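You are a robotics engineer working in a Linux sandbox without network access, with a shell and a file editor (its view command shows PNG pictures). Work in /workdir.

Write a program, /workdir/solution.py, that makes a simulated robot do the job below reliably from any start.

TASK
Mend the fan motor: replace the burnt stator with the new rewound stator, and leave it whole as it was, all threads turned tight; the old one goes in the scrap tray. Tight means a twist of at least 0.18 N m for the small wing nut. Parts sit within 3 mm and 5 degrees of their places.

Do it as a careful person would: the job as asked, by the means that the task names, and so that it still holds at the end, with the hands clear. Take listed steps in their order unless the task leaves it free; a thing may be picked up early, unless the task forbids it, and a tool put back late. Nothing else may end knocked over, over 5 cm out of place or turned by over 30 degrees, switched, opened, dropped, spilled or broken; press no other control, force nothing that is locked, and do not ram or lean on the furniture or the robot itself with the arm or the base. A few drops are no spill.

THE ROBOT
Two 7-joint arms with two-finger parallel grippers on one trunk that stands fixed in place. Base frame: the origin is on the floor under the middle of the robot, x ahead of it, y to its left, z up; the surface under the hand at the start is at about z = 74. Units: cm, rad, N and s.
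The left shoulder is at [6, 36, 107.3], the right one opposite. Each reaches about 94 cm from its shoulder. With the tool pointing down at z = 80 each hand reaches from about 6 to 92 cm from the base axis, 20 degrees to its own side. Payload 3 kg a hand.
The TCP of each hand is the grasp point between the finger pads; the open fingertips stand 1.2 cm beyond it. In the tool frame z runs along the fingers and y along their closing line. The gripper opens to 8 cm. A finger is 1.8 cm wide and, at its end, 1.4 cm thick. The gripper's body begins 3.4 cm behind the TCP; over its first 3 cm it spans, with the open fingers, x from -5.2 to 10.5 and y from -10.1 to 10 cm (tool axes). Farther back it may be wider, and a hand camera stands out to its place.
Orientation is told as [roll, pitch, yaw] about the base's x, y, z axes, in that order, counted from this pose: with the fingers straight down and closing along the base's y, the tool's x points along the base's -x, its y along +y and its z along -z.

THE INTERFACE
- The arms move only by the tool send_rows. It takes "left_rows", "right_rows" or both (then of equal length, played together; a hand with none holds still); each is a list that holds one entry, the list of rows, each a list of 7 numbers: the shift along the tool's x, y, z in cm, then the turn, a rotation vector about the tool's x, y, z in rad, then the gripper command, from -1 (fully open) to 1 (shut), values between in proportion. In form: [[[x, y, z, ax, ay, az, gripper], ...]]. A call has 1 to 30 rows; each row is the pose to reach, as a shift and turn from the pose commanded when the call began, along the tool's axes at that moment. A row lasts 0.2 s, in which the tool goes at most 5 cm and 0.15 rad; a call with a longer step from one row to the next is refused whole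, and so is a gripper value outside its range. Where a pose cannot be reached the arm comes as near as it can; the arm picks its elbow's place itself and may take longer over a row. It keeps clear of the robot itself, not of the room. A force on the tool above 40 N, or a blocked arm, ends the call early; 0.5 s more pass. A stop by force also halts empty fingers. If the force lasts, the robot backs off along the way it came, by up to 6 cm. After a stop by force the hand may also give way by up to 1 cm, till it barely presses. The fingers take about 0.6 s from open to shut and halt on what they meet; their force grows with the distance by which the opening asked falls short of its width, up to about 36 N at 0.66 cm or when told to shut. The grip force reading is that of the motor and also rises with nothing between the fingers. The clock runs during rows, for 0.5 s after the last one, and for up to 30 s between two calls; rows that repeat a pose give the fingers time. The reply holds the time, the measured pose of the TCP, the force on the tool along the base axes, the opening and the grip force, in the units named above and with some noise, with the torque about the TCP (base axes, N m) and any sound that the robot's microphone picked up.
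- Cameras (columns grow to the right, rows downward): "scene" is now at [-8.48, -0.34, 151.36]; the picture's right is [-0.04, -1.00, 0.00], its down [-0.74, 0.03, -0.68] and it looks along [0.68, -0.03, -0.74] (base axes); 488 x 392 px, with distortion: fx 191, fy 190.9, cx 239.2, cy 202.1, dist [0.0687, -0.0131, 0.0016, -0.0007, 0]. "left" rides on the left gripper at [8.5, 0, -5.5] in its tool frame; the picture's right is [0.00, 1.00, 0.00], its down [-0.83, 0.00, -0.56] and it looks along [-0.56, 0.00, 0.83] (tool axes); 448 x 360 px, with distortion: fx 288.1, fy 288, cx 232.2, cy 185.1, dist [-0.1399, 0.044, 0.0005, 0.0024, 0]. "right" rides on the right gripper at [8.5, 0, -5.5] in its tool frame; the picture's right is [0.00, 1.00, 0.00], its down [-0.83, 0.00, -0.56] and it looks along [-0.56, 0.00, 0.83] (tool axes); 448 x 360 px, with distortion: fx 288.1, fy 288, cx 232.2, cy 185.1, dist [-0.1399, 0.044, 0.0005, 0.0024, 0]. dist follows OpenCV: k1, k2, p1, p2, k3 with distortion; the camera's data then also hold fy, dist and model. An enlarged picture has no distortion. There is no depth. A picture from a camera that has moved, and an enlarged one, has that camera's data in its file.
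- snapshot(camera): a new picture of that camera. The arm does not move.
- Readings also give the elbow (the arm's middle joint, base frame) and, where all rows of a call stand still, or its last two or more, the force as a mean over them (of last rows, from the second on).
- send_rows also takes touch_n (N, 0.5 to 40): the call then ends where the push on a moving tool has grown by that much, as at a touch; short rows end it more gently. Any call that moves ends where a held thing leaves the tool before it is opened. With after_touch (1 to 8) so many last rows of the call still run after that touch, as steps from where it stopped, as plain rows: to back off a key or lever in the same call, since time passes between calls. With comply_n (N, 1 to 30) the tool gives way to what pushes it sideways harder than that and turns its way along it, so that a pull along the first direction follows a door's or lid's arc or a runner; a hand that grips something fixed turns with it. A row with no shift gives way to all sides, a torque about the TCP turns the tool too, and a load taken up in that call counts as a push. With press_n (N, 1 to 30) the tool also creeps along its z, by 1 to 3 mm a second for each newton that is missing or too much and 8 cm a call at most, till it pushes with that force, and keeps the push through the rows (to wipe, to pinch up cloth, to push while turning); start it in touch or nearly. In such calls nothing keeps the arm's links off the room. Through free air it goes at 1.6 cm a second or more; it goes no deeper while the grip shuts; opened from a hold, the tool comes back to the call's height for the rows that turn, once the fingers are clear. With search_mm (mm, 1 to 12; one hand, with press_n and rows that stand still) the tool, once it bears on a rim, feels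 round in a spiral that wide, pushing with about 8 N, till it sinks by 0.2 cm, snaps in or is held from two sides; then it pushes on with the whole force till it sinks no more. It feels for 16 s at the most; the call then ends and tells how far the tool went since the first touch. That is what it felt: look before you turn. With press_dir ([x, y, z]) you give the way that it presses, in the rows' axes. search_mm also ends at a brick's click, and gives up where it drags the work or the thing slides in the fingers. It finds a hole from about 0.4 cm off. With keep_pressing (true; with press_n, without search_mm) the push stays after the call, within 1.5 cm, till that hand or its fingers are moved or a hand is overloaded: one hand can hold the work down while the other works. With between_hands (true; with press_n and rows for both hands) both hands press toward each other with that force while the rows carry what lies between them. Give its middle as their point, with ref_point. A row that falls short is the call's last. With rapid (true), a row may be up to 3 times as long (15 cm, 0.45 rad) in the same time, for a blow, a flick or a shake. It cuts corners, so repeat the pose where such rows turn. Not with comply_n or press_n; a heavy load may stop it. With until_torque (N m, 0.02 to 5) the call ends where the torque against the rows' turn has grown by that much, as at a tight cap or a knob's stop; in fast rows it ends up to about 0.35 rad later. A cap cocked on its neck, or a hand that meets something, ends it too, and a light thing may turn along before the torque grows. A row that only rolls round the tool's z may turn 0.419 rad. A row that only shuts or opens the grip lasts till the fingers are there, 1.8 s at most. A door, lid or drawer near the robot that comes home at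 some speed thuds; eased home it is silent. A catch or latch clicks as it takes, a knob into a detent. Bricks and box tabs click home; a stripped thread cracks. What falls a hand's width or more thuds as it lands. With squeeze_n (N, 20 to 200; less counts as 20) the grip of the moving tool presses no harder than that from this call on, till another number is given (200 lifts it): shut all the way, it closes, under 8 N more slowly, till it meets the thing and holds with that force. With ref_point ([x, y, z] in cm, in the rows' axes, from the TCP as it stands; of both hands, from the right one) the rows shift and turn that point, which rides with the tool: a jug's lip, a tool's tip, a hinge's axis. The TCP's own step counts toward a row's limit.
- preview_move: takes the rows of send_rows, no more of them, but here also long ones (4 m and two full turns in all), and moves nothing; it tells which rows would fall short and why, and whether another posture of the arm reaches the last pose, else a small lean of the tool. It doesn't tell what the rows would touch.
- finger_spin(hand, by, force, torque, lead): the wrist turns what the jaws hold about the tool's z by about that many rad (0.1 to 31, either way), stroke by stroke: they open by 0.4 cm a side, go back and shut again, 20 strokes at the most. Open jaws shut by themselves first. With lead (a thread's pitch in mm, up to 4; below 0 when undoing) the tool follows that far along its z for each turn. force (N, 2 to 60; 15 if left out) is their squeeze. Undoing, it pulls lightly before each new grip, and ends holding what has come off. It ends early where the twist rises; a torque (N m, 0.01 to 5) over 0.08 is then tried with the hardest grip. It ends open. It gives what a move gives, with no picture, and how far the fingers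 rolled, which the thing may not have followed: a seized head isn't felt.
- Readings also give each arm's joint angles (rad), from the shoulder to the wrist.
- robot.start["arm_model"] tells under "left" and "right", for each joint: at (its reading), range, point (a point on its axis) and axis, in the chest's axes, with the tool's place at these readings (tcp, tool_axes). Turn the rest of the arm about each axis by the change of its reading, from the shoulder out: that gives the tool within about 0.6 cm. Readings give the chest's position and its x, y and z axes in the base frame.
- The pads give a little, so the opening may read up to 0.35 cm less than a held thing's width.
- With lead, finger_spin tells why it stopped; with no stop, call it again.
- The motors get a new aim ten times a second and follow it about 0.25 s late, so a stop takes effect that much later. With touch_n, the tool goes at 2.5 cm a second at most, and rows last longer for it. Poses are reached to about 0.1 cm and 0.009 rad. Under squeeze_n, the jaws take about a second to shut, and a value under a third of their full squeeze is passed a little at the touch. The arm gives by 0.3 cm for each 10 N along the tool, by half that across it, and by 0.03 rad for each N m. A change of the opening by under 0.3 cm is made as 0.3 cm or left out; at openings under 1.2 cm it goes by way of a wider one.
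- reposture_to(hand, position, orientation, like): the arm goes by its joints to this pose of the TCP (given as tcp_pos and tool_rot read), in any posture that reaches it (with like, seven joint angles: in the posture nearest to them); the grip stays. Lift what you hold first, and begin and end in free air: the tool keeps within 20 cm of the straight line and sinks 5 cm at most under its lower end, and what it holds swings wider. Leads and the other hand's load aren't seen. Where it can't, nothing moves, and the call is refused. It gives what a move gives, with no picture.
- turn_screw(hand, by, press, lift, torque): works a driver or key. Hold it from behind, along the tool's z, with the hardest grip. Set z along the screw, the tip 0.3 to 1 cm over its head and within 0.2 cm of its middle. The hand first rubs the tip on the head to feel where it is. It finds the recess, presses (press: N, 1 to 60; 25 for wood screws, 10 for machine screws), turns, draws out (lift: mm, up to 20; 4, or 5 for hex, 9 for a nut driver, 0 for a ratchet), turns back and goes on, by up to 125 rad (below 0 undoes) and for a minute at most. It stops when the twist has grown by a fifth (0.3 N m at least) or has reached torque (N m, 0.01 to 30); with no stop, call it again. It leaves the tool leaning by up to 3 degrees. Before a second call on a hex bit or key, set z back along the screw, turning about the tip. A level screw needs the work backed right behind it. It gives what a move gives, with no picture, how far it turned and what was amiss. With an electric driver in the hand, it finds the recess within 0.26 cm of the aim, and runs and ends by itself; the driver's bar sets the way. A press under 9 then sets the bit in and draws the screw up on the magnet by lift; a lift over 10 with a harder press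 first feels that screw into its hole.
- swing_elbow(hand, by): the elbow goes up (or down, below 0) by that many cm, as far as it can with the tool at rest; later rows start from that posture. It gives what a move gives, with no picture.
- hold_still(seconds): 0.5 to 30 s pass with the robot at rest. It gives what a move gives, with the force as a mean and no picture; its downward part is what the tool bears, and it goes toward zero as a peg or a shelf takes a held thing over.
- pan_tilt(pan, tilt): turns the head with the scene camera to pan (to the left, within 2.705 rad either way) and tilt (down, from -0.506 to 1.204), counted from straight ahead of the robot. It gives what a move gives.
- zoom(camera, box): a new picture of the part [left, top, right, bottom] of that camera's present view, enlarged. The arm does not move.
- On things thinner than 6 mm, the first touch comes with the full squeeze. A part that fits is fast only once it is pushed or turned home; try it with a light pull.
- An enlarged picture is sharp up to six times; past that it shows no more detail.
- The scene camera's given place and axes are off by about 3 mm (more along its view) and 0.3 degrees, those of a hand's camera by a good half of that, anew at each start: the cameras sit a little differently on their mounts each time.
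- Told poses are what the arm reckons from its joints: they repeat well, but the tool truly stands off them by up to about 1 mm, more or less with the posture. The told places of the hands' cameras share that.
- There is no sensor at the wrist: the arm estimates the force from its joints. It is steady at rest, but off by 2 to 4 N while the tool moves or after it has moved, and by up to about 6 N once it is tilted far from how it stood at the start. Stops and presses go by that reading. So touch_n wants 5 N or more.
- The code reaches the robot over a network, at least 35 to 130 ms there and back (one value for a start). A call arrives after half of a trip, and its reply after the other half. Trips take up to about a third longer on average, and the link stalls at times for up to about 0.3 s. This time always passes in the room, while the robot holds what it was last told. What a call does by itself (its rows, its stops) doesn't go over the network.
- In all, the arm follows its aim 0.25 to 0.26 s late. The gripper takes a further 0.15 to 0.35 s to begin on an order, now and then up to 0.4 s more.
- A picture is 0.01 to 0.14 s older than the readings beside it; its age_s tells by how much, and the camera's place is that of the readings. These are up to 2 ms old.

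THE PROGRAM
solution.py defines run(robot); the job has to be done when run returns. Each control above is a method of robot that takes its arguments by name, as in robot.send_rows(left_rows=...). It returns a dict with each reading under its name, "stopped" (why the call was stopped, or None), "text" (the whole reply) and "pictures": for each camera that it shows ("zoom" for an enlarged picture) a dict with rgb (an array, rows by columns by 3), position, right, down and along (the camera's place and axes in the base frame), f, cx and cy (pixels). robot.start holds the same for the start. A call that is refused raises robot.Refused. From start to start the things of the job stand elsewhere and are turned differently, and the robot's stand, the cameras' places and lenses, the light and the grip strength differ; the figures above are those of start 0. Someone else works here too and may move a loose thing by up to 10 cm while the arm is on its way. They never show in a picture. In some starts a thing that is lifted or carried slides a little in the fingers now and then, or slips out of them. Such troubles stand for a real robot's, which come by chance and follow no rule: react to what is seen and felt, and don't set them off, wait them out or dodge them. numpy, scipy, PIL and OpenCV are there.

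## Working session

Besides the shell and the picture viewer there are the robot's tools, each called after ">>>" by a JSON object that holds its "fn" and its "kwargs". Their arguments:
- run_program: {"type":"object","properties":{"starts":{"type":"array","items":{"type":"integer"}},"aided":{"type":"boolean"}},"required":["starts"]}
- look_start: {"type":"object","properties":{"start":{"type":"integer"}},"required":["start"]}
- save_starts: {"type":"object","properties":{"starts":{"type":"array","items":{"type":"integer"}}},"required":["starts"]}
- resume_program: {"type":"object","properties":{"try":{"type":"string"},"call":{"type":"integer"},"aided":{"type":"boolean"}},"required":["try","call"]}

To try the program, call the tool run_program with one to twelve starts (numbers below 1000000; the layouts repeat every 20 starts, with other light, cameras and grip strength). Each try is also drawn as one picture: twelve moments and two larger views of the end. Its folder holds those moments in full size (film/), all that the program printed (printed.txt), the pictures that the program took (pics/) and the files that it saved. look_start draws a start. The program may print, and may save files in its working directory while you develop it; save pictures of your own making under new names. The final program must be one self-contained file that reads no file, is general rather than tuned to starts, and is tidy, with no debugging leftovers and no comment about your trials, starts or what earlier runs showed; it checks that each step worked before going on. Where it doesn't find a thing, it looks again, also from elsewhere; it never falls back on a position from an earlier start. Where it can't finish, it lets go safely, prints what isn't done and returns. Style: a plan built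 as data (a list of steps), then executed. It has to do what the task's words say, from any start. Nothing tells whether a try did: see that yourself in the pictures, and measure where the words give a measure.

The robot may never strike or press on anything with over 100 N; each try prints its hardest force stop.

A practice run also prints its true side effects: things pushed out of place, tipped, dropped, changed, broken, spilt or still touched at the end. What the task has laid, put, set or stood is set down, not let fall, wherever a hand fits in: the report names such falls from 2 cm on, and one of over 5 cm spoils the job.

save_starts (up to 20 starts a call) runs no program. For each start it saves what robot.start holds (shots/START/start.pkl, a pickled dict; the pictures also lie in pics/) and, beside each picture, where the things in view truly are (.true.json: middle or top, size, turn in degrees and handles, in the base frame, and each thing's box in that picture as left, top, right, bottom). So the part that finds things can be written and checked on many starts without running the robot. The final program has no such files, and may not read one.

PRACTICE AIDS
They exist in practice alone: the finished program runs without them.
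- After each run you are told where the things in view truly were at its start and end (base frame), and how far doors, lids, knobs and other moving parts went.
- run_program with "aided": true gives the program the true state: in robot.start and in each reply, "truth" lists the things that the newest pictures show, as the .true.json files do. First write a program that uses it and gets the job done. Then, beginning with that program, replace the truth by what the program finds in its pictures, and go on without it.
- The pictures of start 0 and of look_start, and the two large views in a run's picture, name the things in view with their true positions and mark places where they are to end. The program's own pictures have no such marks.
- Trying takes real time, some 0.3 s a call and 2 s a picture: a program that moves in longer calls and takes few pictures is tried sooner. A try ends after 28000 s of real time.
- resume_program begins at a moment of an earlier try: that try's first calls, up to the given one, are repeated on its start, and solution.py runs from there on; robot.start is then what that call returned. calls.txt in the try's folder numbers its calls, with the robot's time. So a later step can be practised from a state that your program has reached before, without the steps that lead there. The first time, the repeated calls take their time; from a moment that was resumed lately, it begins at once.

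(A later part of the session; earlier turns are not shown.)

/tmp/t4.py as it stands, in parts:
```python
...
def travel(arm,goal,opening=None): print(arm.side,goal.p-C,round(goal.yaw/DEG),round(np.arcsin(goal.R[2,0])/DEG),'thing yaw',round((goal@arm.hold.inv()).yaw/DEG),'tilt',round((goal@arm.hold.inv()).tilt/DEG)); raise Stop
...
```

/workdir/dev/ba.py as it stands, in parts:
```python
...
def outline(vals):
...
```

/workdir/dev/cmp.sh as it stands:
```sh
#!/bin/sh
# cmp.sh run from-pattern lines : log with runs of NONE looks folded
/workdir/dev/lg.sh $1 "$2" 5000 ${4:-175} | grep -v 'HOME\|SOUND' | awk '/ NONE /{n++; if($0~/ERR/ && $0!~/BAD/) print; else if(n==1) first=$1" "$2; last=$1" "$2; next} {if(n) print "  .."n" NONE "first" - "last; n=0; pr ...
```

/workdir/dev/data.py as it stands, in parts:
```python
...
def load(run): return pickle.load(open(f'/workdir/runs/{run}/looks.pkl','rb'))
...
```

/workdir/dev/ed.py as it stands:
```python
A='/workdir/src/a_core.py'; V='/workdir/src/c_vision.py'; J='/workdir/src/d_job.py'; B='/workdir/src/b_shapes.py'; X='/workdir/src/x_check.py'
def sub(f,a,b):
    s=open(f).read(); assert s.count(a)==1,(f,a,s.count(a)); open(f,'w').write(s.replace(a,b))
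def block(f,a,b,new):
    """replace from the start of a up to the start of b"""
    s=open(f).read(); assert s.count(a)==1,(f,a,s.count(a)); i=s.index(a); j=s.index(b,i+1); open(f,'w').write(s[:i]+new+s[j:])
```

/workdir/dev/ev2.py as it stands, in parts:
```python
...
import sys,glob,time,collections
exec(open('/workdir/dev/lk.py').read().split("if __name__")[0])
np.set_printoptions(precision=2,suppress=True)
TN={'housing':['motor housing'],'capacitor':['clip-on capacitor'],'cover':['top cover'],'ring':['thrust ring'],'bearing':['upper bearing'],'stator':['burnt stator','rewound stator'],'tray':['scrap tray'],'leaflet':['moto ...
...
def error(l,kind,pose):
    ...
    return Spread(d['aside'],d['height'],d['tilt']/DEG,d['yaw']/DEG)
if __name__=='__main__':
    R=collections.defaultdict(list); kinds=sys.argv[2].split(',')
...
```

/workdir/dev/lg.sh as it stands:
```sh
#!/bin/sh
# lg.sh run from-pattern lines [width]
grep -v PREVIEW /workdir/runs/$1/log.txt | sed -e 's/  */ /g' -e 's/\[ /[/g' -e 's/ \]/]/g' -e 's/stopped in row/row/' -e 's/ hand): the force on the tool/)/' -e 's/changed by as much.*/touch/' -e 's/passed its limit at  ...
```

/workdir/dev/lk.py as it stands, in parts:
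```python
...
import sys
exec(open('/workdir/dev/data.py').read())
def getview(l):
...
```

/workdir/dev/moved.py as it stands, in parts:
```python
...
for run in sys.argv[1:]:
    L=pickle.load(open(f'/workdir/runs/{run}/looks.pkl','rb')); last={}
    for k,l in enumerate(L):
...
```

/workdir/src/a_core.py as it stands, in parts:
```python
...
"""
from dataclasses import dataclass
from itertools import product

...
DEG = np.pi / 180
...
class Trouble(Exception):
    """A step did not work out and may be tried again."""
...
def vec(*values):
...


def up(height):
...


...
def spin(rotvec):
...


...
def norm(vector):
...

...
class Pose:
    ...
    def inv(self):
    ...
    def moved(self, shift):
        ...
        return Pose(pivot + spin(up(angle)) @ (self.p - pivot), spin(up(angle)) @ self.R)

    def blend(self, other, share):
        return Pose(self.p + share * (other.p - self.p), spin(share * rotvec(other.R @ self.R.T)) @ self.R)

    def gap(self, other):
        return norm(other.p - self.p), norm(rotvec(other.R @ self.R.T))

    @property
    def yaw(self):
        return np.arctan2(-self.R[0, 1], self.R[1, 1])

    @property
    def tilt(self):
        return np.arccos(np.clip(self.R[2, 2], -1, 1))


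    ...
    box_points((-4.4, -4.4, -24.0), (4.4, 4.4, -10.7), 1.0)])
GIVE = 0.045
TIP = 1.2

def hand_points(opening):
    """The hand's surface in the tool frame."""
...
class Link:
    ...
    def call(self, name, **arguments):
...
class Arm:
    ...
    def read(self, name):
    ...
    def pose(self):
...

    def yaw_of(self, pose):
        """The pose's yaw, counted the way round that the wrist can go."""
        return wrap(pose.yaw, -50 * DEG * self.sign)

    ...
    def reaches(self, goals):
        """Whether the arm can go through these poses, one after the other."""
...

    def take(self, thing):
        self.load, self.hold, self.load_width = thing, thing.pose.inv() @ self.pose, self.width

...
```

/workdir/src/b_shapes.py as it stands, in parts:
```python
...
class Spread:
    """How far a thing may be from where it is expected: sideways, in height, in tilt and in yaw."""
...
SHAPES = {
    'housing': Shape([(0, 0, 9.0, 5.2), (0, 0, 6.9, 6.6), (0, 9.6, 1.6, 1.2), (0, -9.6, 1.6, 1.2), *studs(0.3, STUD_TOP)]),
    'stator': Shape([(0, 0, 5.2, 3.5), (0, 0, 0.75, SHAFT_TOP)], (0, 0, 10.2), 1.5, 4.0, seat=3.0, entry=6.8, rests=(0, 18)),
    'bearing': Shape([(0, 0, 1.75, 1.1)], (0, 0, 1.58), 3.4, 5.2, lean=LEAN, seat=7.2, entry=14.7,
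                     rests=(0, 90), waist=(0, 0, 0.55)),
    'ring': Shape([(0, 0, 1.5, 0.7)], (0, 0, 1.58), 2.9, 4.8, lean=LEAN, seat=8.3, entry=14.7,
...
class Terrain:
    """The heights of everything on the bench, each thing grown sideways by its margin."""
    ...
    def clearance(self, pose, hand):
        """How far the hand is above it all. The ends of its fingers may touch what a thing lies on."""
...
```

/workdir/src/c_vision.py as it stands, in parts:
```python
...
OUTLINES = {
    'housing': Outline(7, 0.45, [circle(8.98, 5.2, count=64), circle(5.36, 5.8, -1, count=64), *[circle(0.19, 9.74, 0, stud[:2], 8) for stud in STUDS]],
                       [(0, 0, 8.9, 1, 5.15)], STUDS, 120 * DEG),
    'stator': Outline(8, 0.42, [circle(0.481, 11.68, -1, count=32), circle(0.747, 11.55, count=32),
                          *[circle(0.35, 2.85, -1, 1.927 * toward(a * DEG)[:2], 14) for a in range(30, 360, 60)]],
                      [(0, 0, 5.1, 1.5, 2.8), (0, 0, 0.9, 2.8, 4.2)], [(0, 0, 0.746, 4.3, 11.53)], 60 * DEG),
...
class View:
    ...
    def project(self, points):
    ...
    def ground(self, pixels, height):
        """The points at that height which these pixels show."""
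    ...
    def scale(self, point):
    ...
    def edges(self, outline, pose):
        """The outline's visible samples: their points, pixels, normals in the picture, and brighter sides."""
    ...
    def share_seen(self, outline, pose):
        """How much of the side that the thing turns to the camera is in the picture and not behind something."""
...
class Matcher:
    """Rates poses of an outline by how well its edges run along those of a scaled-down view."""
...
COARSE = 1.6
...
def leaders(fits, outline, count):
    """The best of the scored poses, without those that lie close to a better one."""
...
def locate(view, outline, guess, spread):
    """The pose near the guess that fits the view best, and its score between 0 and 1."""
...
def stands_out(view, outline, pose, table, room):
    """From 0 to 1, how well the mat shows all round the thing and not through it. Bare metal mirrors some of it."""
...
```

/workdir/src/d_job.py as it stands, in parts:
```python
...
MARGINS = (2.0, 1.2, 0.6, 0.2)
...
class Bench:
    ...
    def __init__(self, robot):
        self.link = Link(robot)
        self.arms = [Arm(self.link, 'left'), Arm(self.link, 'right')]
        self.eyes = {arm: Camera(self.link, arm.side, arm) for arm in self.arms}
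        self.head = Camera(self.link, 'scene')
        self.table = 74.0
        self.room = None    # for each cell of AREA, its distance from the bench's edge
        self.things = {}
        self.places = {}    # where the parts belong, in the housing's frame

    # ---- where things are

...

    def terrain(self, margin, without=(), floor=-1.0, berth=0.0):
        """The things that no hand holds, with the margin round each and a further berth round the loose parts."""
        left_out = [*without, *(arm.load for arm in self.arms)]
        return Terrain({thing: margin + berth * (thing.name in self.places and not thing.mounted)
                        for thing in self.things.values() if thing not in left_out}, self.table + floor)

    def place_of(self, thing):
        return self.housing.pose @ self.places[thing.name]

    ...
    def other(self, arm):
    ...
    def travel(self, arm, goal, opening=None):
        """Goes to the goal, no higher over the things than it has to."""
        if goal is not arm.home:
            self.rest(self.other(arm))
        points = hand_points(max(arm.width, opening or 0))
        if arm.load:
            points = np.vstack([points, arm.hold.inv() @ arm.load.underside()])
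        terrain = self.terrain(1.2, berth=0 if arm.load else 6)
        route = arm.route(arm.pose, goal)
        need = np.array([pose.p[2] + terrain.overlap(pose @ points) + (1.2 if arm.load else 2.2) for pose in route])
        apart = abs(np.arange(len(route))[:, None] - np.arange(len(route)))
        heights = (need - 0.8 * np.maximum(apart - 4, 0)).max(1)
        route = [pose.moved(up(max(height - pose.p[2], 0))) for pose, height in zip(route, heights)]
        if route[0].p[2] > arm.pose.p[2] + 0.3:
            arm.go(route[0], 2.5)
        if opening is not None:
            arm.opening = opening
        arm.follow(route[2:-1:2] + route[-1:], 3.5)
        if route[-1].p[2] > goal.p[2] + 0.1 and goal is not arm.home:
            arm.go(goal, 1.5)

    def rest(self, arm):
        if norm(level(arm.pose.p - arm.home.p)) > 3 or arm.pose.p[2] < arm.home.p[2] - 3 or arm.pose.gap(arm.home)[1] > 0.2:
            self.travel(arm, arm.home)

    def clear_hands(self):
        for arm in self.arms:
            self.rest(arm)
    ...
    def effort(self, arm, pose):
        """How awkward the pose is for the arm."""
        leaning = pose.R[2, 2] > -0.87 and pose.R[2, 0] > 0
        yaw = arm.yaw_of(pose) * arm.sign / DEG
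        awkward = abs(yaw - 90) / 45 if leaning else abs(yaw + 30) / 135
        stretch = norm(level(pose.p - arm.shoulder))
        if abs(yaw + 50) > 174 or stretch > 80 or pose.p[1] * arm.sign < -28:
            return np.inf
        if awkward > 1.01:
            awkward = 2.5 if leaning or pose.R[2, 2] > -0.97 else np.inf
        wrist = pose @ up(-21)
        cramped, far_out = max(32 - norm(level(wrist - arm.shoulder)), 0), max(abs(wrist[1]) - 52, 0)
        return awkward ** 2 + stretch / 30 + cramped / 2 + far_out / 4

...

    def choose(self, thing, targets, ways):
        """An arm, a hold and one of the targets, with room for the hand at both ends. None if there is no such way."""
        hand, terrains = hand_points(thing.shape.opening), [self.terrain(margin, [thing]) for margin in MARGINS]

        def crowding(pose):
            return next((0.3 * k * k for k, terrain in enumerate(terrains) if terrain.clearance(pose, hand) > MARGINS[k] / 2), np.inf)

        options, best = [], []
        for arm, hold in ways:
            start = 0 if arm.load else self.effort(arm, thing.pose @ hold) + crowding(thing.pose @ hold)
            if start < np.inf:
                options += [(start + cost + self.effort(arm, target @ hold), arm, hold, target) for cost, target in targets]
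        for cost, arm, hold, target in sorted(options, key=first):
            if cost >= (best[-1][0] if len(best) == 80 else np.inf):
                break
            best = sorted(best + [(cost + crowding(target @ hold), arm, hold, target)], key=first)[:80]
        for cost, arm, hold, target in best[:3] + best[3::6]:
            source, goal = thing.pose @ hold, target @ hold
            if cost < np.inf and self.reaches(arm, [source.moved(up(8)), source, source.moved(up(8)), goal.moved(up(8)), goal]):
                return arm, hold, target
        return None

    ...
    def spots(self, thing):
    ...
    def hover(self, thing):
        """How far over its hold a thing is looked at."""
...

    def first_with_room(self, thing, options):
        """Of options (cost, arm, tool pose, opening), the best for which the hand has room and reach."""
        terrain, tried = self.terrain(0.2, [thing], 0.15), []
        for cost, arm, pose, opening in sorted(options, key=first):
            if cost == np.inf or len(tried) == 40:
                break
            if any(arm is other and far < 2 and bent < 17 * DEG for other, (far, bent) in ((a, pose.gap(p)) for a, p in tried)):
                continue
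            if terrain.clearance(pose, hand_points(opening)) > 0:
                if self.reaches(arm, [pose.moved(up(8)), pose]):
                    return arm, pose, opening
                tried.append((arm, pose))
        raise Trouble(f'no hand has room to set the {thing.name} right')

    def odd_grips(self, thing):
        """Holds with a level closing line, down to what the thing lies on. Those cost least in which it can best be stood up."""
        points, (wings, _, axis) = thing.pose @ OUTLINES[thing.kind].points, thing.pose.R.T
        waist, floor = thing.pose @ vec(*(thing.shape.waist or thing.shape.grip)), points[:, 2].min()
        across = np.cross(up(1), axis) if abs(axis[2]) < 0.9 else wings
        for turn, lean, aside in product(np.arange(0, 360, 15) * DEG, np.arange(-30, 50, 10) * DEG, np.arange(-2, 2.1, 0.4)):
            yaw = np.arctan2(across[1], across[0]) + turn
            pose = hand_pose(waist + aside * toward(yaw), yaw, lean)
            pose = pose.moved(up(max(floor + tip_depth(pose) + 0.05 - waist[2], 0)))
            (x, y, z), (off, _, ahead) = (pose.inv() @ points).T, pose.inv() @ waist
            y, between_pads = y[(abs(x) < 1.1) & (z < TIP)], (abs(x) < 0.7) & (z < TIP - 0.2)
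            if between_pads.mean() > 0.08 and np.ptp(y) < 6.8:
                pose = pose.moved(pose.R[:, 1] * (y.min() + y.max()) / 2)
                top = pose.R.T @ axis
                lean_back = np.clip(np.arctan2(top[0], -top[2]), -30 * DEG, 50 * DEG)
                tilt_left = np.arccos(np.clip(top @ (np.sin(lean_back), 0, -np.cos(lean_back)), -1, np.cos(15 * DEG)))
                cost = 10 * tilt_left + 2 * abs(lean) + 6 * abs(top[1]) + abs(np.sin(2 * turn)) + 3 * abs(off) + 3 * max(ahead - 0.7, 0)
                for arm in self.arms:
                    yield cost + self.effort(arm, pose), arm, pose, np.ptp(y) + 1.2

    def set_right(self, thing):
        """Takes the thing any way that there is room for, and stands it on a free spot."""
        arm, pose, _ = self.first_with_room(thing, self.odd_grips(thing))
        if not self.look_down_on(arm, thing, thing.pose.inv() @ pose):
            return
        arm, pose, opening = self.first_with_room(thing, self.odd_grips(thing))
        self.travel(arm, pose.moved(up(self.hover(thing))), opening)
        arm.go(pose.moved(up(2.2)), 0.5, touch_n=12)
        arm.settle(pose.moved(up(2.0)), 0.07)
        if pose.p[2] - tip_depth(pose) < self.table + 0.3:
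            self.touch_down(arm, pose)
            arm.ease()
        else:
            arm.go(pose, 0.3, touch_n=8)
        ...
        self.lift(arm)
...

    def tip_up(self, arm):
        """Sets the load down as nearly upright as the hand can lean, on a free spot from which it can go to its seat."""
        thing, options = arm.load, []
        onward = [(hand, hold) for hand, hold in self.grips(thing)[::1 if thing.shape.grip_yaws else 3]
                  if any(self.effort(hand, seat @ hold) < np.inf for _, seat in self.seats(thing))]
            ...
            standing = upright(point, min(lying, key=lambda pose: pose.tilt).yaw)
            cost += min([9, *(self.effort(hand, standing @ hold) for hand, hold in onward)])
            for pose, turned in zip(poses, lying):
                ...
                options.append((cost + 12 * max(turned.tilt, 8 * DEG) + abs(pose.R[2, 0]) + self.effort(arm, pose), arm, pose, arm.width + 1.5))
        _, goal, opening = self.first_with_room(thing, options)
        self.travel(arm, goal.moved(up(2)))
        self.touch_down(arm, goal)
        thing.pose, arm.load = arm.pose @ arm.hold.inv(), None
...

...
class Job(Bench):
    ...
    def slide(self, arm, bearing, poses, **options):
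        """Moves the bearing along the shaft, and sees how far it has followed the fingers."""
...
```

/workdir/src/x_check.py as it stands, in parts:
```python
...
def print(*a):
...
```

```bash
cd /workdir && cp -r src /tmp/src_039 && cat > /tmp/e1.py <<'EOF'
exec(open('/workdir/dev/ed.py').read())
sub(A,"GIVE = 0.045\n","HOME_JOINTS = [0.0, -0.6, -0.1, 2.7, -0.1, 1.0, -0.1]\nGIVE = 0.045\n")
sub(A,'''    def yaw_of(self, pose):''','''    @property
    def joints(self):
        return vec(*self.read('joint angles'))

    def yaw_of(self, pose):''')
sub(A,'''    def take(self, thing):''','''    def unwind(self):
        """At home, brings the elbow back up if the joints have wandered into another posture."""
        if abs(self.joints - HOME_JOINTS).max() > 0.8 and not self.load:
            with suppress(Trouble):
                self.link.call('reposture_to', hand=self.side, position=self.read('tcp_pos'), orientation=[0, 0, 0], like=HOME_JOINTS)

    def take(self, thing):''')
sub(A,"from dataclasses import dataclass\n","from collections import deque\nfrom contextlib import suppress\nfrom dataclasses import dataclass\n")
sub(J,'''            self.travel(arm, arm.home)

    def clear_hands''','''            self.travel(arm, arm.home)
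            arm.unwind()

    def clear_hands''')
sub(J,'''        self.rest(self.other(arm))
        return arm.reaches(poses)''','''        self.rest(self.other(arm))
        if abs(arm.joints[2]) > 1.6 and not arm.load:
            self.rest(arm)
        return arm.reaches(poses)''')
sub(J,"awkward = 2.5 if leaning or pose.R[2, 2] > -0.97 else np.inf","awkward = 2.5 if -0.97 < pose.R[2, 2] < -0.75 else np.inf")
EOF
python /tmp/e1.py; dev/cmp.sh 039_start66 'INJECTED' 70; cat /tmp/t4.py; cat dev/offline.py
```

```text
 INJECTED second nut az 138 r 12.4 way -1 z 11.5
drop second nut: the second nut slipped in the fingers
 #54 193.4 l spot nut ok 0.59 p=[43.62 8.89 73.98] yaw 33 tilt 1.2 d=[0.01 0.29 0.02] w=8.0 ERR [-0.08 -0.01 -0.02] yaw 0.6 tt 0
 FOUND second nut rel=[-9.81 8.92 0.02] r=13.3 tilt 0 mounted False
 choose second nut left yaw -57 -> [-4.09 6.87 82.46] yaw -29 0.0s
 #55 207.0 l nut ok 0.68 p=[43.67 8.93 73.99] yaw -147 tilt 0.5 d=[0.05 0.04 0.01] w=4.58 ERR [-0.03 0.03 -0.01] yaw 0.7 tt 0
 #56 209.1 l nut ok 0.68 p=[43.68 8.91 73.98] yaw -147 tilt 0.4 d=[0.01 -0.02 -0.01] w=4.58 ERR [-0.02 0.01 -0.02] yaw 0.6 tt 0
 #57 216.0 l nut ok 0.60 p=[43.7 8.86 76.91] yaw -148 tilt 0.7 d=[0.03 -0.07 -0.02] w=3.32 ERR [-0. -0.04 -0.06] yaw -0.1 tt 0
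 choose second nut left yaw -57 -> [6.97 17.43 73.96] yaw -57 0.1s
 #58 221.4 l nut ok 0.68 p=[60.38 17.42 75.4] yaw -149 tilt 0.9 d=[0.01 -0.01 -0.02] w=3.32 ERR [0.08 0.02 0.] yaw -0.5 tt 0
 224.6 l touch_n=6 p=[60.38 17.5 75.99] yaw=-56.9 F=[-1.3 0.3 -0.4] w=3.32 row 6 (left) touch
 #59 227.1 l nut ok 0.72 p=[60.41 17.47 73.97] yaw -147 tilt 0.2 d=[-0.02 0.04 0.04] w=4.62 ERR [0.01 -0.03 -0.03] yaw -0.2 tt 0
done: 8 drop second nut t=227.1 calls=174
 choose second nut left yaw -57 -> [-4.09 6.87 82.46] yaw -29 0.1s
 #60 230.6 l nut ok 0.69 p=[60.39 17.46 73.99] yaw -147 tilt 0.1 d=[-0.02 -0.01 0.02] w=4.62 ERR [-0.01 -0.04 -0.01] yaw -0.2 tt 0
 #61 232.6 l nut ok 0.69 p=[60.38 17.48 74.] yaw -147 tilt 0.4 d=[-0.01 0.02 0.01] w=4.62 ERR [-0.02 -0.02 -0.] yaw -0.1 tt 0
 #62 239.4 l nut ok 0.65 p=[60.38 17.45 76.97] yaw -148 tilt 0.9 d=[0. -0.07 -0.05] w=3.32 ERR [-0.02 0.05 -0.03] yaw -1.1 tt 0
 INJECTED second nut az 46 r 11.0 way -1 z 14.6
drop second nut: the second nut slipped in the fingers
  ..1 NONE #64 258.8 - #64 258.8
 #65 258.8 l spot nut ok 0.50 p=[68.33 11.6 73.96] yaw 42 tilt 1.5 d=[-0.07 0.2 0.01] w=8.0 ERR [0.03 0. -0.04] yaw -0.4 tt 0
  ..23 NONE #66 258.8 - #88 258.8
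 #89 258.8 l spot nut ok 0.48 p=[68.33 11.61 73.96] yaw 42 tilt 1.5 d=[0.73 0.21 0.] w=8.0 ERR [0.03 0.01 -0.04] yaw -0.3 tt 0
  ..13 NONE #90 258.8 - #102 258.8
 FOUND second nut rel=[14.9 11.63 0.01] r=18.9 tilt 0 mounted False
 choose second nut NO WAY
 upright second nut left p=[67.92 11.49 75.35] yaw -3 lean -10 open 3.5 0.4s
 #103 359.8 l nut ok 0.58 p=[68.11 11.66 74.21] yaw -139 tilt 1.6 d=[-0.22 0.06 0.25] w=4.58 ERR [-0.19 0.06 0.21] yaw -1.4 tt 0
 upright second nut left p=[67.35 11.36 75.46] yaw 11 lean 0 open 2.8 0.5s
 ODD second nut tilt 0 lean -0 askew 0 line [0.5 0.87 0.] w=0.24
  ..2 NONE #104 370.5 - #105 370.5
 #106 370.5 l nut ok 0.51 p=[69.12 11.65 76.83] yaw -170 tilt 25.2 d=[1.01 0.02 -0.41] w=0.24 ERR [0.04 -0. -0.66] yaw -1.0 tt 49 BAD
 upright second nut left p=[46.4 45.4 76.14] yaw -90 lean 20 open 1.7 0.0s
 382.4 l touch_n=6 p=[46.37 45.36 75.81] yaw=-90.1 F=[0.5 0.3 -0.4] w=0.24 row 14 (left) touch
 #108 386.7 l spot nut ok 0.59 p=[46.37 43.72 73.95] yaw 89 tilt 0.7 d=[0.77 0.32 -0.01] w=7.96 ERR [-0.03 0.02 -0.05] yaw -0.6 tt 0
 FOUND second nut rel=[-7.05 43.75 -0.01] r=44.3 tilt 0 mounted False
 choose second nut left yaw -1 -> [-4.09 6.87 82.46] yaw -29 0.0s
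 #109 396.0 l nut ok 0.62 p=[46.36 43.69 74.04] yaw 90 tilt 0.5 d=[-0.01 -0.02 0.1] w=4.56 ERR [-0.04 -0.01 0.04] yaw 0.1 tt 0
 #110 398.3 l nut ok 0.67 p=[46.42 43.72 74.] yaw 90 tilt 0.6 d=[0.06 0.03 -0.05] w=4.56 ERR [0.02 0.02 -0.] yaw -0.4 tt 0
 #111 407.2 l nut ok 0.58 p=[46.44 43.77 76.93] yaw 89 tilt 0.2 d=[0.05 0.01 -0.05] w=3.32 ERR [0.04 -0.03 -0.07] yaw -0.6 tt 0
 choose second nut left yaw -1 -> [6.97 17.43 73.96] yaw 29 0.1s
 #112 412.8 l nut ok 0.61 p=[60.34 17.42 75.5] yaw 121 tilt 0.6 d=[-0.01 -0.02 0.] w=3.32 ERR [0.04 0.02 0.] yaw 0.1 tt 0
 416.4 l touch_n=6 p=[60.47 17.38 75.99] yaw=28.1 F=[-0.5 -0.7 0.4] w=3.32 row 7 (left) touch
 #113 418.9 l nut ok 0.59 p=[60.43 17.35 73.96] yaw 119 tilt 0.5 d=[0.01 -0.01 0.02] w=4.62 ERR [0.03 0.05 -0.04] yaw 0.2 tt 0
done: 9 drop second nut t=418.9 calls=285
 choose capacitor left yaw -90 -> [0. 0. 84.16] yaw -119 0.0s
 #114 427.3 l capacitor ok 0.76 p=[43.55 37.06 73.95] yaw -90 tilt 1.1 d=[-0.02 0.01 0.] w=4.62 ERR [-0.06 -0.06 -0.03] yaw 0.6 tt 0
 #115 430.2 l capacitor ok 0.70 p=[43.58 37.01 73.88] yaw -90 tilt 1.3 d=[0.02 -0.05 -0.07] w=4.62 ERR [-0.04 -0.11 -0.1] yaw 0.6 tt 0
 #116 437.1 l capacitor ok 0.65 p=[43.69 37.19 77.21] yaw -91 tilt 6.6 d=[0.04 0.18 0.35] w=2.68 ERR [-0.03 -0.22 -0.01] yaw -0.1 tt 0
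 INJECTED capacitor az 71 r 5.1 way -1 z 16.0
drop capacitor: the capacitor slipped in the fingers
 #118 459.7 l spot capacitor ok 0.56 p=[64.49 9.91 73.95] yaw -145 tilt 3.3 d=[1.68 1.31 -0.] w=8.0 ERR [1.39 -0.79 1.23] yaw -94.5 tt 92 BAD
  ..18 NONE #119 459.7 - #136 459.7
 #137 459.7 l spot capacitor ok 0.57 p=[62.38 12.55 74.96] yaw 27 tilt 87.2 d=[-0.42 5.95 1.01] w=8.0 ERR [-0.09 -0.14 0.06] yaw 76.8 tt 92
  ..12 NONE #138 459.7 - #149 459.7
 FOUND capacitor rel=[8.95 12.58 1.01] r=15.4 tilt 87 mounted False
 upright capacitor left p=[61.84 9.93 75.66] yaw 42 lean 20 open 6.8 0.4s
 #150 646.4 l capacitor ok 0.60 p=[62.52 12.64 75.19] yaw 30 tilt 88.9 d=[0.14 0.08 0.23] w=4.6 ERR [-0.03 -0.05 0.09] yaw 80.0 tt 92
 upright capacitor left p=[61.6 9.76 75.57] yaw 26 lean 20 open 7.4 0.3s
 655.6 l touch_n=6 p=[61.6 9.73 75.47] yaw=25.8 F=[-0.8 0.4 -0.3] w=7.4 row 13 (left) touch
 ODD capacitor tilt 89 lean 20 askew 108 line [0.96 0.1 0.26] w=2.64
  ..3 NONE #151 659.7 - #153 659.7
 upright capacitor left p=[46.4 34.2 76.76] yaw 90 lean 60 open 4.1 0.0s
 670.9 l touch_n=6 p=[46.4 34.17 78.04] yaw=89.9 F=[-1.5 -1. 1.] w=2.6 row 6 (left) touch
 672.3 l touch_n=9 p=[46.39 34.18 77.94] yaw=89.9 F=[-1.6 -0.9 1.5] w=2.6 row 4 (left) touch
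 673.7 l touch_n=12 p=[46.37 34.16 77.78] yaw=90.0 F=[-2.7 -1.4 1.7] w=2.6 row 4 (left) touch
 #155 677.5 l spot capacitor ok 0.46 p=[42.9 35.35 74.83] yaw 20 tilt 82.1 d=[-3.1 0.75 0.87] w=8.0 ERR [0.14 -0.28 -0.1] yaw 13.9 tt 92
  ..3 NONE #156 677.5 - #158 677.5
 #159 677.5 l spot capacitor ok 0.47 p=[43.84 35.19 75.39] yaw -36 tilt 9.9 d=[-0.36 -0.35 0.42] w=8.0 ERR [0.56 0.42 2.36] yaw -42.3 tt 92 BAD
 #160 677.5 l spot capacitor NONE 0.46 p=[42.91 35.37 74.86] yaw 15 tilt 81.0 d=[-5.49 4.77 0.91] w=8.0 ERR [0.13 -0.27 -0.03] yaw 9.5 tt 92
exec(open('/workdir/dev/offline.py').read())
import time
job=make('038_start55',25); C=job.housing.pose.p
class Stop(Exception): pass
def travel(arm,goal,opening=None): print(arm.side,goal.p-C,round(goal.yaw/DEG),round(np.arcsin(goal.R[2,0])/DEG),'thing yaw',round((goal@arm.hold.inv()).yaw/DEG),'tilt',round((goal@arm.hold.inv()).tilt/DEG)); raise Stop
job.travel=travel
for name,tilt in (('first nut',0),('first nut',118),('capacitor',0),('capacitor',90),('capacitor',-90)):
  for yaw in (0,150):
    th=job.things[name]; R=spin(up(yaw*DEG))@spin((tilt*DEG,0,0)); th.pose=Pose(vec(68,-16,74)-up((OUTLINES[th.kind].points@R[2]).min()),R); keep=th.pose
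    a,p,o=job.first_with_room(th,job.odd_grips(th)); a.load,a.hold=th,th.pose.inv()@p; t0=time.time(); print(name,tilt,yaw,end=' ')
    try: job.tip_up(a)
    except Stop: pass
    a.load=None
  th.pose=Pose((20,50,74))
print(time.time()-t0)
"""offline Job from a saved state: job=make(run,step)"""
import pickle,sys,os
exec(compile(''.join(open(f'/workdir/src/{n}.py').read() for n in ('a_core','b_shapes','c_vision','d_job')),'src','exec'))
np.set_printoptions(precision=2,suppress=True,linewidth=200)
class FakeRobot:
    start=pickle.load(open('/workdir/shots/0/start.pkl','rb'))
    class Refused(Exception): pass
def make(run,step):
    S=pickle.load(open(f'/workdir/runs/{run}/states.pkl','rb'))[step]
    job=Job(FakeRobot()); job.places={n:Pose(*v) for n,v in S['places'].items()}
    for n,(k,p,R,m) in S['things'].items(): job.add(n,k,Pose(p,R),m).spread=RESTING
    job.turns,job.table,job.room=S['turns'],S['table'],S['room']
    job.reaches=lambda arm,poses: True
    return job
```

```bash
cd /workdir && cat > /tmp/e2.py <<'EOF'
exec(open('/workdir/dev/ed.py').read())
block(J,"    def terrain(self, margin,","    def place_of",'''    def terrain(self, margin, without=(), floor=-1.0, berth=0.0, trim=0.0):
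        """The things that no hand holds, with the margin round each.

        Loose parts get a further berth. Things that are known only roughly are trimmed.
        """
        left_out = [*without, *(arm.load for arm in self.arms)]
        return Terrain({thing: margin + berth * (thing.name in self.places and not thing.mounted) - trim * (thing.kind not in OUTLINES)
                        for thing in self.things.values() if thing not in left_out}, self.table + floor)

''')
block(J,"    def choose(self, thing, targets, ways):","        for arm, hold in ways:",'''    def crowding(self, thing):
        """A function that rates a pose of the hand, opened for that thing, by how near it comes to the other things."""
        hand, terrains = hand_points(thing.shape.opening), [self.terrain(margin, [thing]) for margin in MARGINS]
        return lambda pose: next((0.3 * k * k for k, terrain in enumerate(terrains) if terrain.clearance(pose, hand) > MARGINS[k] / 2), np.inf)

    def choose(self, thing, targets, ways):
        """An arm, a hold and one of the targets, with room for the hand at both ends. None if there is no such way."""
        crowding, options, best = self.crowding(thing), [], []
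''')
block(J,"    def first_with_room(self, thing, options):","    def odd_grips",'''    def first_with_room(self, thing, options):
        """Of options (cost, arm, tool pose, opening), the best for which the hand has room and reach. Those used lately are left out."""
        options, tried = sorted((option for option in options if option[0] < np.inf), key=first), list(self.used)
        for terrain in (self.terrain(0.2, [thing], 0.15, trim=trim) for trim in (0, 1.2, 2.4)):
            for _, arm, pose, opening in options:
                if len(tried) > 40 or any(arm is other and norm(pose.p - old.p) < 2 and pose.gap(old)[1] < 17 * DEG for other, old in tried):
                    continue
                if terrain.clearance(pose, hand_points(opening)) > 0:
                    if self.reaches(arm, [pose.moved(up(8)), pose]):
                        return arm, pose, opening
                    tried.append((arm, pose))
        self.used.clear()
        raise Trouble(f'no hand has room to set the {thing.name} right')

''')
sub(J,'''        self.travel(arm, pose.moved(up(self.hover(thing))), opening)
''','''        self.used.append((arm, pose))
        self.travel(arm, pose.moved(up(self.hover(thing))), opening)
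''')
sub(J,'''        _, goal, opening = self.first_with_room(thing, options)
''','''        _, goal, opening = self.first_with_room(thing, options)
        self.used.append((arm, goal))
''')
sub(J,"        thing, options = arm.load, []\n","        thing, crowding, options = arm.load, self.crowding(arm.load), []\n")
sub(J,"self.effort(hand, standing @ hold) for hand, hold in onward","self.effort(hand, standing @ hold) + crowding(standing @ hold) for hand, hold in onward")
sub(J,"        self.places = {}    # where the parts belong, in the housing's frame\n","        self.places = {}    # where the parts belong, in the housing's frame\n        self.used = deque(maxlen=6)    # the latest poses in which a fallen thing was taken or let go\n")
EOF
python /tmp/e2.py; python /tmp/t4.py; cat /tmp/t3.py; dev/cmp.sh 039_start66 'upright capacitor left p=.46.4 34.2' 90 | grep -v ' ok \| NONE'
```

```text
first nut 0 0 right [ -9.15 -30.5    3.25] 45 0 thing yaw 45 tilt 0
first nut 0 150 right [ -9.15 -30.5    3.25] 0 0 thing yaw 90 tilt 0
first nut 118 0 right [-11.95  19.9    3.72] -90 50 thing yaw -180 tilt 58
first nut 118 150 right [ 24.45 -33.3    3.7 ] -90 50 thing yaw -167 tilt 60
capacitor 0 0 right [-11.95  19.9    5.8 ] 45 0 thing yaw 45 tilt 0
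capacitor 0 150 right [-11.95  19.9    5.8 ] -45 0 thing yaw 45 tilt 0
capacitor 90 0 right [-11.95  19.9    6.54] -45 45 thing yaw -135 tilt 35
capacitor 90 150 right [-11.95  19.9    6.08] -45 -40 thing yaw 45 tilt 56
capacitor -90 0 right [-11.95  19.9    4.62] -90 30 thing yaw 0 tilt 40
capacitor -90 150 right [-11.95  19.9    6.65] -90 50 thing yaw 0 tilt 30
0.32865023612976074
exec(open('/workdir/dev/offline.py').read())
import time
def show(job,th):
    t0=time.time()
    try:
        a,p,o=job.first_with_room(th,job.odd_grips(th)); return f"{a.side[0]} lean {round(np.arcsin(p.R[2,0])/DEG)} open {o:.1f} waist {p.inv()@th.pose@vec(*th.shape.waist)} {time.time()-t0:.1f}s"
    except Trouble as e: return 'NO'
for run in ('036_start70','036_start67'):
  job=make(run,10); job.things['cover'].mounted=True; del job.things['rewound stator']
  for name,tilts in (('second nut',[0,92,118,180]),('capacitor',[0,90,-90,180])):
    th=job.things[name]; th.mounted=False; rng=np.random.default_rng(1); out=[]; keep=th.pose
    for i in range(24):
        tilt=tilts[i%4]; R=spin(up(rng.uniform(0,7)))@spin((tilt*DEG,0,0)); a,gap=rng.uniform(0,6.28),rng.uniform(0,0.8); pts=OUTLINES[th.kind].points@R.T
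        p=job.housing.pose.p+toward(a)*(9+gap-(pts@toward(a)).min())
        th.pose=Pose(p-up(pts[:,2].min()),R); s=show(job,th)
        if s=='NO' or i<4: print(name,tilt,round(a/DEG),round(gap,1),s)
    th.pose=keep
 upright capacitor left p=[46.4 34.2 76.76] yaw 90 lean 60 open 4.1 0.0s
 670.9 l touch_n=6 p=[46.4 34.17 78.04] yaw=89.9 F=[-1.5 -1. 1.] w=2.6 row 6 (left) touch
 672.3 l touch_n=9 p=[46.39 34.18 77.94] yaw=89.9 F=[-1.6 -0.9 1.5] w=2.6 row 4 (left) touch
 673.7 l touch_n=12 p=[46.37 34.16 77.78] yaw=90.0 F=[-2.7 -1.4 1.7] w=2.6 row 4 (left) touch
 FOUND capacitor rel=[-10.09 36.09 1.24] r=37.5 tilt 92 mounted False
 upright capacitor left p=[46.81 32.21 75.4] yaw -84 lean 20 open 3.9 0.2s
 upright capacitor left p=[46.48 32. 75.4] yaw -83 lean 20 open 3.9 0.2s
 1061.8 l touch_n=6 p=[46.51 31.94 75.47] yaw=-83.1 F=[-1. 2.1 -1.7] w=3.9 row 12 (left) touch
 ODD capacitor tilt 93 lean 20 askew 73 line [1. 0.04 0.] w=2.58
 upright capacitor left p=[43.6 37. 78.3] yaw -90 lean -40 open 4.1 0.0s
 1073.8 l [] p=[44.3 35.82 79.88] yaw=-88.6 F=[-0.4 -1. -0.6] w=0.0 row 11 (left hand): the held thing left the tool; the commanded pose is now the
drop capacitor: the capacitor slipped in the fingers
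 FOUND capacitor rel=[-10.92 39.52 0.24] r=41.0 tilt 0 mounted False
 choose capacitor left yaw -2 -> [0. 0. 84.16] yaw -119 0.0s
 choose capacitor left yaw -2 -> [-9.83 37.03 73.96] yaw -2 0.1s
 1109.1 l touch_n=6 p=[46.65 37.02 77.33] yaw=-1.2 F=[-1.5 -0.5 0.6] w=2.68 row 7 (left) touch
done: 10 drop capacitor t=1112.2 calls=478
 choose second nut left yaw 29 -> [-4.09 6.87 82.46] yaw -29 0.1s
 INJECTED second nut az 337 r 10.5 way -1 z 11.5
drop second nut: the second nut slipped in the fingers
 FOUND second nut rel=[9.75 -4.19 0.01] r=10.6 tilt 0 mounted False
 choose second nut NO WAY
 upright second nut right p=[64.36 -4.66 75.51] yaw -2 lean 30 open 3.4 1.3s
 upright second nut right p=[64.21 -6.09 75.52] yaw 133 lean -10 open 1.7 1.0s
 1176.8 r touch_n=6 p=[64.1 -6.05 75.39] yaw=133.0 F=[0.3 -1.6 -0.3] w=1.7 row 13 (right) touch
 ODD second nut tilt 0 lean -10 askew 10 line [0.25 0.97 0.] w=0.26
 upright second nut right p=[46.4 -19. 75.24] yaw 90 lean -5 open 1.8 0.0s
 1188.8 r touch_n=6 p=[46.47 -18.97 75.95] yaw=89.8 F=[0.1 -0.3 -0.8] w=0.24 row 9 (right) touch
 1190.2 r touch_n=9 p=[46.45 -19.03 75.86] yaw=90.0 F=[0. -0.7 -1.1] w=0.24 row 4 (right) touch
 1192.1 r touch_n=12 p=[46.43 -19.01 75.36] yaw=90.0 F=[0.4 -0.7 -0.6] w=0.24 row 7 (right) touch
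 FOUND second nut rel=[-6.99 -17.07 0.13] r=18.4 tilt 0 mounted False
 choose second nut NO WAY
 upright second nut right p=[46.44 -17.1 75.33] yaw 91 lean 0 open 2.5 0.2s
 upright second nut right p=[46.45 -17.06 75.29] yaw 91 lean 0 open 2.5 0.2s
 1211.2 r touch_n=6 p=[46.49 -17.08 75.25] yaw=91.2 F=[0.2 -0.1 -0.5] w=2.5 row 12 (right) touch
 ODD second nut tilt 0 lean 0 askew 0 line [0. 1. 0.] w=1.28
 upright second nut right p=[46.4 -19. 75.22] yaw 90 lean 0 open 2.8 0.0s
 1220.0 r touch_n=6 p=[46.5 -18.95 75.22] yaw=89.7 F=[-1.2 -0.6 -0.2] w=1.28 row 13 (right) touch
 FOUND second nut rel=[-7.01 -18.86 0.03] r=20.1 tilt 0 mounted False
 choose second nut NO WAY
 upright second nut right p=[46.42 -18.89 75.23] yaw 90 lean 0 open 2.5 0.2s
 upright second nut right p=[46.4 -18.93 75.3] yaw 90 lean 0 open 2.5 0.2s
 1237.0 r touch_n=6 p=[46.47 -18.92 75.23] yaw=90.2 F=[-0.6 -0.8 0.2] w=2.48 row 14 (right) touch
 ODD second nut tilt 0 lean -0 askew 0 line [0. 1. 0.] w=1.28
 upright second nut right p=[46.4 -19. 75.27] yaw 90 lean 0 open 2.8 0.0s
 1247.1 r touch_n=6 p=[46.41 -19.03 75.24] yaw=90.3 F=[0.9 -0.8 0.] w=1.28 row 13 (right) touch
 FOUND second nut rel=[-7.05 -18.96 0.03] r=20.2 tilt 0 mounted False
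```

```bash
cd /workdir && nproc; free -g | head -2; for r in 034 035 036 037 038 039; do echo -n "$r: "; cat runs/${r}_*/log.txt 2>/dev/null | grep ' spot ' | awk '{print $5}' | sort | uniq -c | tr '\n' ' '; echo; done; python - <<'EOF'
import pickle
L=pickle.load(open('/workdir/runs/039_start66/looks.pkl','rb'))
l=L[137]; print({k:v for k,v in l.items() if k not in('pic','screens','truth')}); print([t for t in l['truth'] if 'capac' in t['name']]); print(len(l['screens']))
EOF
```

```text
2
               total        used        free      shared  buff/cache   available
Mem:               3           0           3           0           0           3
034: 
035:     409 capacitor      76 cover      41 leaflet       2 nut       3 ring      15 stator      54 tray 
036:       3 bearing     340 capacitor      84 cover      44 leaflet      69 nut       1 ring      15 stator      53 tray 
037: 
038:       1 bearing      86 cover      41 leaflet      40 nut       1 ring      14 stator      52 tray 
039:     361 capacitor      49 cover      28 leaflet     923 nut      10 stator      35 tray 
{'cam': 'left', 'eye': array([ 53.47324675,   2.16674154, 113.64724415]), 'clock': 459.7, 'tag': 'spot', 'kind': 'capacitor', 'score': np.float64(0.5717117786407471), 'p': array([62.37789917, 12.55417708, 74.96451433]), 'R': array([[ 0.67003575, -0.07927188, -0.73808405],
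       [-0.7227502 ,  0.15718325, -0.67299746],
       [ 0.16936422,  0.98438275,  0.04802463]]), 'ok': True, 'args': [array([62.8       ,  6.6       , 73.95539093]), np.float64(4.012360633073465), (0, 90, -90, 180)]}
[{'name': 'clip-on capacitor', 'centre': [61.7, 9.7, 75.3], 'size': [5.8, 3.0, 5.1], 'yaw': -50.0, 'tilt': 92, 'foot_top_z': [73.6, 77.1]}]
12
```

```bash
cd /workdir && cat > dev/spots.py <<'EOF'
"""cache the candidates of recorded 'spot' looks: spots.py part parts"""
import sys,glob,time,collections
exec(open('/workdir/dev/ev2.py').read().split("if __name__")[0])
cv2.setNumThreads(1)
def truth_near(l,v):
    T=[t for t in l['truth'] or [] if t['name'] in TN[l['kind']] and not (l['kind']=='nut' and 83.2<t['centre'][2]<84.1 and t['tilt']<3)]
    point,reach,_=l['args']
    T=[t for t in T if abs(v.project(vec(*t['centre']))-v.project(point)).max()/v.scale(point)<reach+0.3]
    return T[0] if T else None
def samples(view,outline,pose):
    m=Matcher(view,outline,pose@outline.middle,0.1,1)
    points,pixels,normals,sides=view.edges(outline,pose)
    (x,y),half=normals.T,1-abs(sides)/2
    w=np.stack([sides*x/2,sides*y/2,half*(x*x-y*y),half*2*x*y],1)
    u,v=np.round((pixels+0.5)*m.zoom-0.5).astype(int).T+m.reach+1
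    return pose.inv()@points,normals,(w*m.field[v,u]).sum(1)
def candidates(view,outline,point,reach,tilts):
    matcher,starts=Matcher(view,outline,point,reach,COARSE),[]
    for tilt in tilts:
        turns=[spin(up(yaw))@spin((tilt*DEG,0,0)) for yaw in np.arange(0,2*np.pi if tilt else outline.period+1e-3,matcher.step)]
        height=point[2]-(outline.points@turns[0][2]).min()+turns[0][2]@outline.bulk
        middle=view.ground(view.project(point),height)
        starts+=leaders([matcher.slide(Pose(middle-turn@outline.bulk,turn)) for turn in turns],outline,3)
    near=Spread(0.1*outline.extent,min(0.1*outline.extent,0.5),14 if outline.extent<9 else 1,6)
    return [locate(view,outline,s,near) for s in starts]
def chosen():
    for run in sorted(glob.glob('/workdir/runs/03[5689]_*')):
        run=os.path.basename(run)
        if not os.path.exists(f'/workdir/runs/{run}/looks.pkl'): continue
        S=pickle.load(open(f'/workdir/runs/{run}/states.pkl','rb')); S=S[max(S)]
        for k,l in enumerate(load(run)):
            if l['tag']=='spot' and l['kind'] in('nut','capacitor','ring','bearing') and l['truth'] is not None:
                v=getview(l); t=truth_near(l,v)
                if t or l['score']>OUTLINES[l['kind']].least-0.09: yield run,k,l,v,t,S
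if __name__=='__main__':
    if len(sys.argv)<2: print(collections.Counter((l['kind'],bool(t)) for _,_,l,_,t,_ in chosen())); sys.exit()
    out=[]
    for i,(run,k,l,v,t,S) in enumerate(chosen()):
        if i%int(sys.argv[2])!=int(sys.argv[1]): continue
        O=OUTLINES[l['kind']]; point,reach,tilts=l['args']; C=[]
        for s,p in candidates(v,O,point,reach,SHAPES[l['kind']].rests):
            if s<0.2: continue
            e=error(l,l['kind'],p)
            C.append(dict(score=s,p=p.p,R=p.R,seen=v.share_seen(O,p),out=stands_out(v,O,p,point[2],S['room']),smp=samples(v,O,p),err=e and e[0],t=e and e[2]))
        out.append(dict(run=run,k=k,kind=l['kind'],cam=l['cam'],point=point,table=S['table'],motor=S['things']['housing'][1],truth=t,C=C,was=l['score'],scale=v.scale(point)))
    pickle.dump(out,open(f'/tmp/spots{sys.argv[1]}.pkl','wb'))
EOF
time python dev/spots.py
```

```text
Traceback (most recent call last):
  File "/workdir/dev/spots.py", line 3, in <module>
    exec(open('/workdir/dev/ev2.py').read().split("if __name__")[0])
    ~~~~^^^^^^^^^^^^^^^^^^^^^^^^^^^^^^^^^^^^^^^^^^^^^^^^^^^^^^^^^^^^
  File "<string>", line 3
    exec(open('/workdir/dev/lk.py').read().split("
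                                                 ^
SyntaxError: unterminated string literal (detected at line 3)

real	0m0.032s
user	0m0.017s
sys	0m0.013s
```

```bash
cd /workdir && sed -i 's/^exec(open(.\/workdir\/dev\/ev2.py.).read().split("if __name__")\[0\])/exec(open("\/workdir\/dev\/ev2.py").read().split("\\nif __name__")[0])/' dev/spots.py && head -4 dev/spots.py && time python dev/spots.py
```

```text
"""cache the candidates of recorded 'spot' looks: spots.py part parts"""
import sys,glob,time,collections
exec(open("/workdir/dev/ev2.py").read().split("\nif __name__")[0])
cv2.setNumThreads(1)
Counter({('nut', False): 232, ('capacitor', True): 179, ('nut', True): 130, ('capacitor', False): 10, ('ring', True): 4, ('bearing', True): 3, ('bearing', False): 1})
real	0m9.959s
user	0m8.630s
sys	0m1.198s
```

```bash
cd /workdir && export OMP_NUM_THREADS=1 OPENBLAS_NUM_THREADS=1; (python dev/spots.py 0 2 & python dev/spots.py 1 2; wait); ls -la /tmp/spots*.pkl
```

```text
Still running in the background as job /tmp/bash_jobs.1000/d1723f99e5e8 (pid 11830).
```

```bash
cd /workdir && cat > dev/spots2.py <<'EOF'
import pickle,sys,collections
exec(open('/workdir/dev/data.py').read())
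np.set_printoptions(precision=2,suppress=True,linewidth=200)
D=sum((pickle.load(open(f'/tmp/spots{k}.pkl','rb')) for k in (0,1)),[])
def good(d,c):
    if c['err'] is None: return False
    t=c['t']; tilt=Pose(c['p'],c['R']).tilt/DEG
    if d['kind']=='nut' and 83.2<t['centre'][2]<84.1 and t['tilt']<3: return None
    return norm(c['err'][:2])<(0.7 if d['kind']=='nut' else 0.9) and abs(tilt-t['tilt'])<25
def onit(d,c): return c['err'] is not None and norm(c['err'][:2])<(1.3 if d['kind']=='nut' else 3.2)
def base(d,c):
    return c['score']*min(c['seen']/0.8,1)-0.06*(Pose(c['p'],c['R']).tilt>150*DEG)
def pen(d,c): return np.interp(c['out'],(0.55,0.8),(0.15,0))
def parts(d,c):
    P,N,r=c['smp']; cuts={'nut':(-0.69,0.69),'capacitor':(1.5,)}.get(d['kind'],())
    g=np.digitize(P[:,0],cuts); return np.array([r[g==k].sum()/((g==k).sum()+4) for k in range(len(cuts)+1)])
def weakest(d,c):
    P,N,r=c['smp']; a=np.arange(0,np.pi,np.pi/12); w=(N@np.array([np.cos(a),np.sin(a)]))**2
    return (r@w/(w.sum(0)+7.5)).min()
def report(name,rank,final=None):
    for kind in ('nut','capacitor'):
        G,W,F,M=[],[],[],0
        for d in D:
            if d['kind']!=kind or not d['C']: continue
            c=max(d['C'],key=lambda c:rank(d,c)); s=(final or rank)(d,c); g=good(d,c)
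            if g is None: continue
            (G if g else W if onit(d,c) else F).append((s,d['run'],d['k']))
        pc=lambda X,q:np.percentile([x[0] for x in X],q) if X else None
        print(f'{name:14s}{kind[:3]} good {len(G)} {pc(G,[5,10,25,50])} wrong {len(W)} {pc(W,[50,90,100])} false {len(F)} {pc(F,[50,90,97,100])}')
    return G,W,F
if __name__=='__main__':
    report('now',base,lambda d,c:base(d,c)-pen(d,c))
    report('no pen',base)
    vis=lambda c:min(c['seen']/0.8,1); un=lambda c:0.06*(Pose(c['p'],c['R']).tilt>150*DEG)
    for name,f in dict(parts=lambda d,c:0.5*(c['score']+parts(d,c).min()),minpart=lambda d,c:parts(d,c).min(),weak=weakest,both=lambda d,c:0.5*(weakest(d,c)+parts(d,c).min()),
        three=lambda d,c:(c['score']+weakest(d,c)+parts(d,c).min())/3).items():
        g=lambda d,c:f(d,c)*vis(c)-un(c)
        report(name,g); report(name+'+pen',g,lambda d,c:g(d,c)-pen(d,c))
EOF
python dev/spots2.py
```

```text
now           nut good 97 [0.39 0.45 0.53 0.61] wrong 4 [0.29 0.61 0.69] false 148 [0.39 0.66 0.68 0.7 ]
now           cap good 121 [0.43 0.45 0.46 0.48] wrong 47 [0.44 0.5  0.82] false 21 [0.22 0.42 0.43 0.43]
no pen        nut good 97 [0.49 0.52 0.56 0.61] wrong 4 [0.44 0.65 0.69] false 148 [0.54 0.66 0.68 0.7 ]
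no pen        cap good 121 [0.44 0.45 0.47 0.48] wrong 47 [0.46 0.54 0.82] false 21 [0.36 0.46 0.57 0.58]
parts         nut good 94 [0.37 0.38 0.48 0.54] wrong 5 [0.25 0.56 0.58] false 142 [0.34 0.6  0.63 0.67]
parts         cap good 72 [0.38 0.38 0.4  0.43] wrong 87 [0.45 0.5  0.8 ] false 30 [0.32 0.45 0.5  0.55]
parts+pen     nut good 94 [0.32 0.36 0.42 0.53] wrong 5 [0.1  0.5  0.58] false 142 [0.2  0.6  0.63 0.67]
parts+pen     cap good 72 [0.37 0.38 0.4  0.42] wrong 87 [0.4  0.46 0.8 ] false 30 [0.22 0.44 0.45 0.46]
minpart       nut good 85 [0.22 0.24 0.41 0.48] wrong 13 [0.47 0.56 0.6 ] false 138 [0.25 0.58 0.61 0.66]
minpart       cap good 51 [0.32 0.33 0.36 0.42] wrong 102 [0.44 0.5  0.78] false 36 [0.35 0.43 0.47 0.55]
minpart+pen   nut good 85 [0.18 0.23 0.3  0.48] wrong 13 [0.47 0.56 0.6 ] false 138 [0.11 0.58 0.61 0.66]
minpart+pen   cap good 51 [0.32 0.33 0.35 0.42] wrong 102 [0.38 0.46 0.78] false 36 [0.22 0.43 0.45 0.48]
weak          nut good 97 [0.43 0.45 0.49 0.54] wrong 4 [0.35 0.61 0.66] false 140 [0.27 0.63 0.66 0.67]
weak          cap good 129 [0.37 0.39 0.41 0.45] wrong 39 [0.42 0.51 0.81] false 21 [0.21 0.4  0.42 0.45]
weak+pen      nut good 97 [0.33 0.37 0.45 0.54] wrong 4 [0.2  0.57 0.66] false 140 [0.13 0.63 0.66 0.67]
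weak+pen      cap good 129 [0.37 0.39 0.41 0.45] wrong 39 [0.41 0.44 0.81] false 21 [0.06 0.3  0.36 0.37]
both          nut good 95 [0.33 0.35 0.44 0.51] wrong 5 [0.23 0.54 0.56] false 139 [0.26 0.57 0.61 0.63]
both          cap good 101 [0.35 0.35 0.37 0.41] wrong 61 [0.39 0.44 0.79] false 27 [0.25 0.39 0.43 0.5 ]
both+pen      nut good 95 [0.26 0.32 0.37 0.51] wrong 5 [0.08 0.48 0.56] false 139 [0.12 0.57 0.61 0.63]
both+pen      cap good 101 [0.35 0.35 0.37 0.41] wrong 61 [0.37 0.41 0.79] false 27 [0.16 0.38 0.39 0.41]
three         nut good 97 [0.39 0.4  0.45 0.55] wrong 3 [0.52 0.59 0.61] false 138 [0.28 0.6  0.63 0.65]
three         cap good 113 [0.37 0.38 0.4  0.42] wrong 52 [0.41 0.49 0.79] false 24 [0.25 0.42 0.45 0.52]
three+pen     nut good 97 [0.27 0.36 0.42 0.54] wrong 3 [0.37 0.56 0.61] false 138 [0.15 0.6  0.63 0.65]
three+pen     cap good 113 [0.37 0.38 0.39 0.42] wrong 52 [0.39 0.43 0.79] false 24 [0.14 0.4  0.41 0.42]
```

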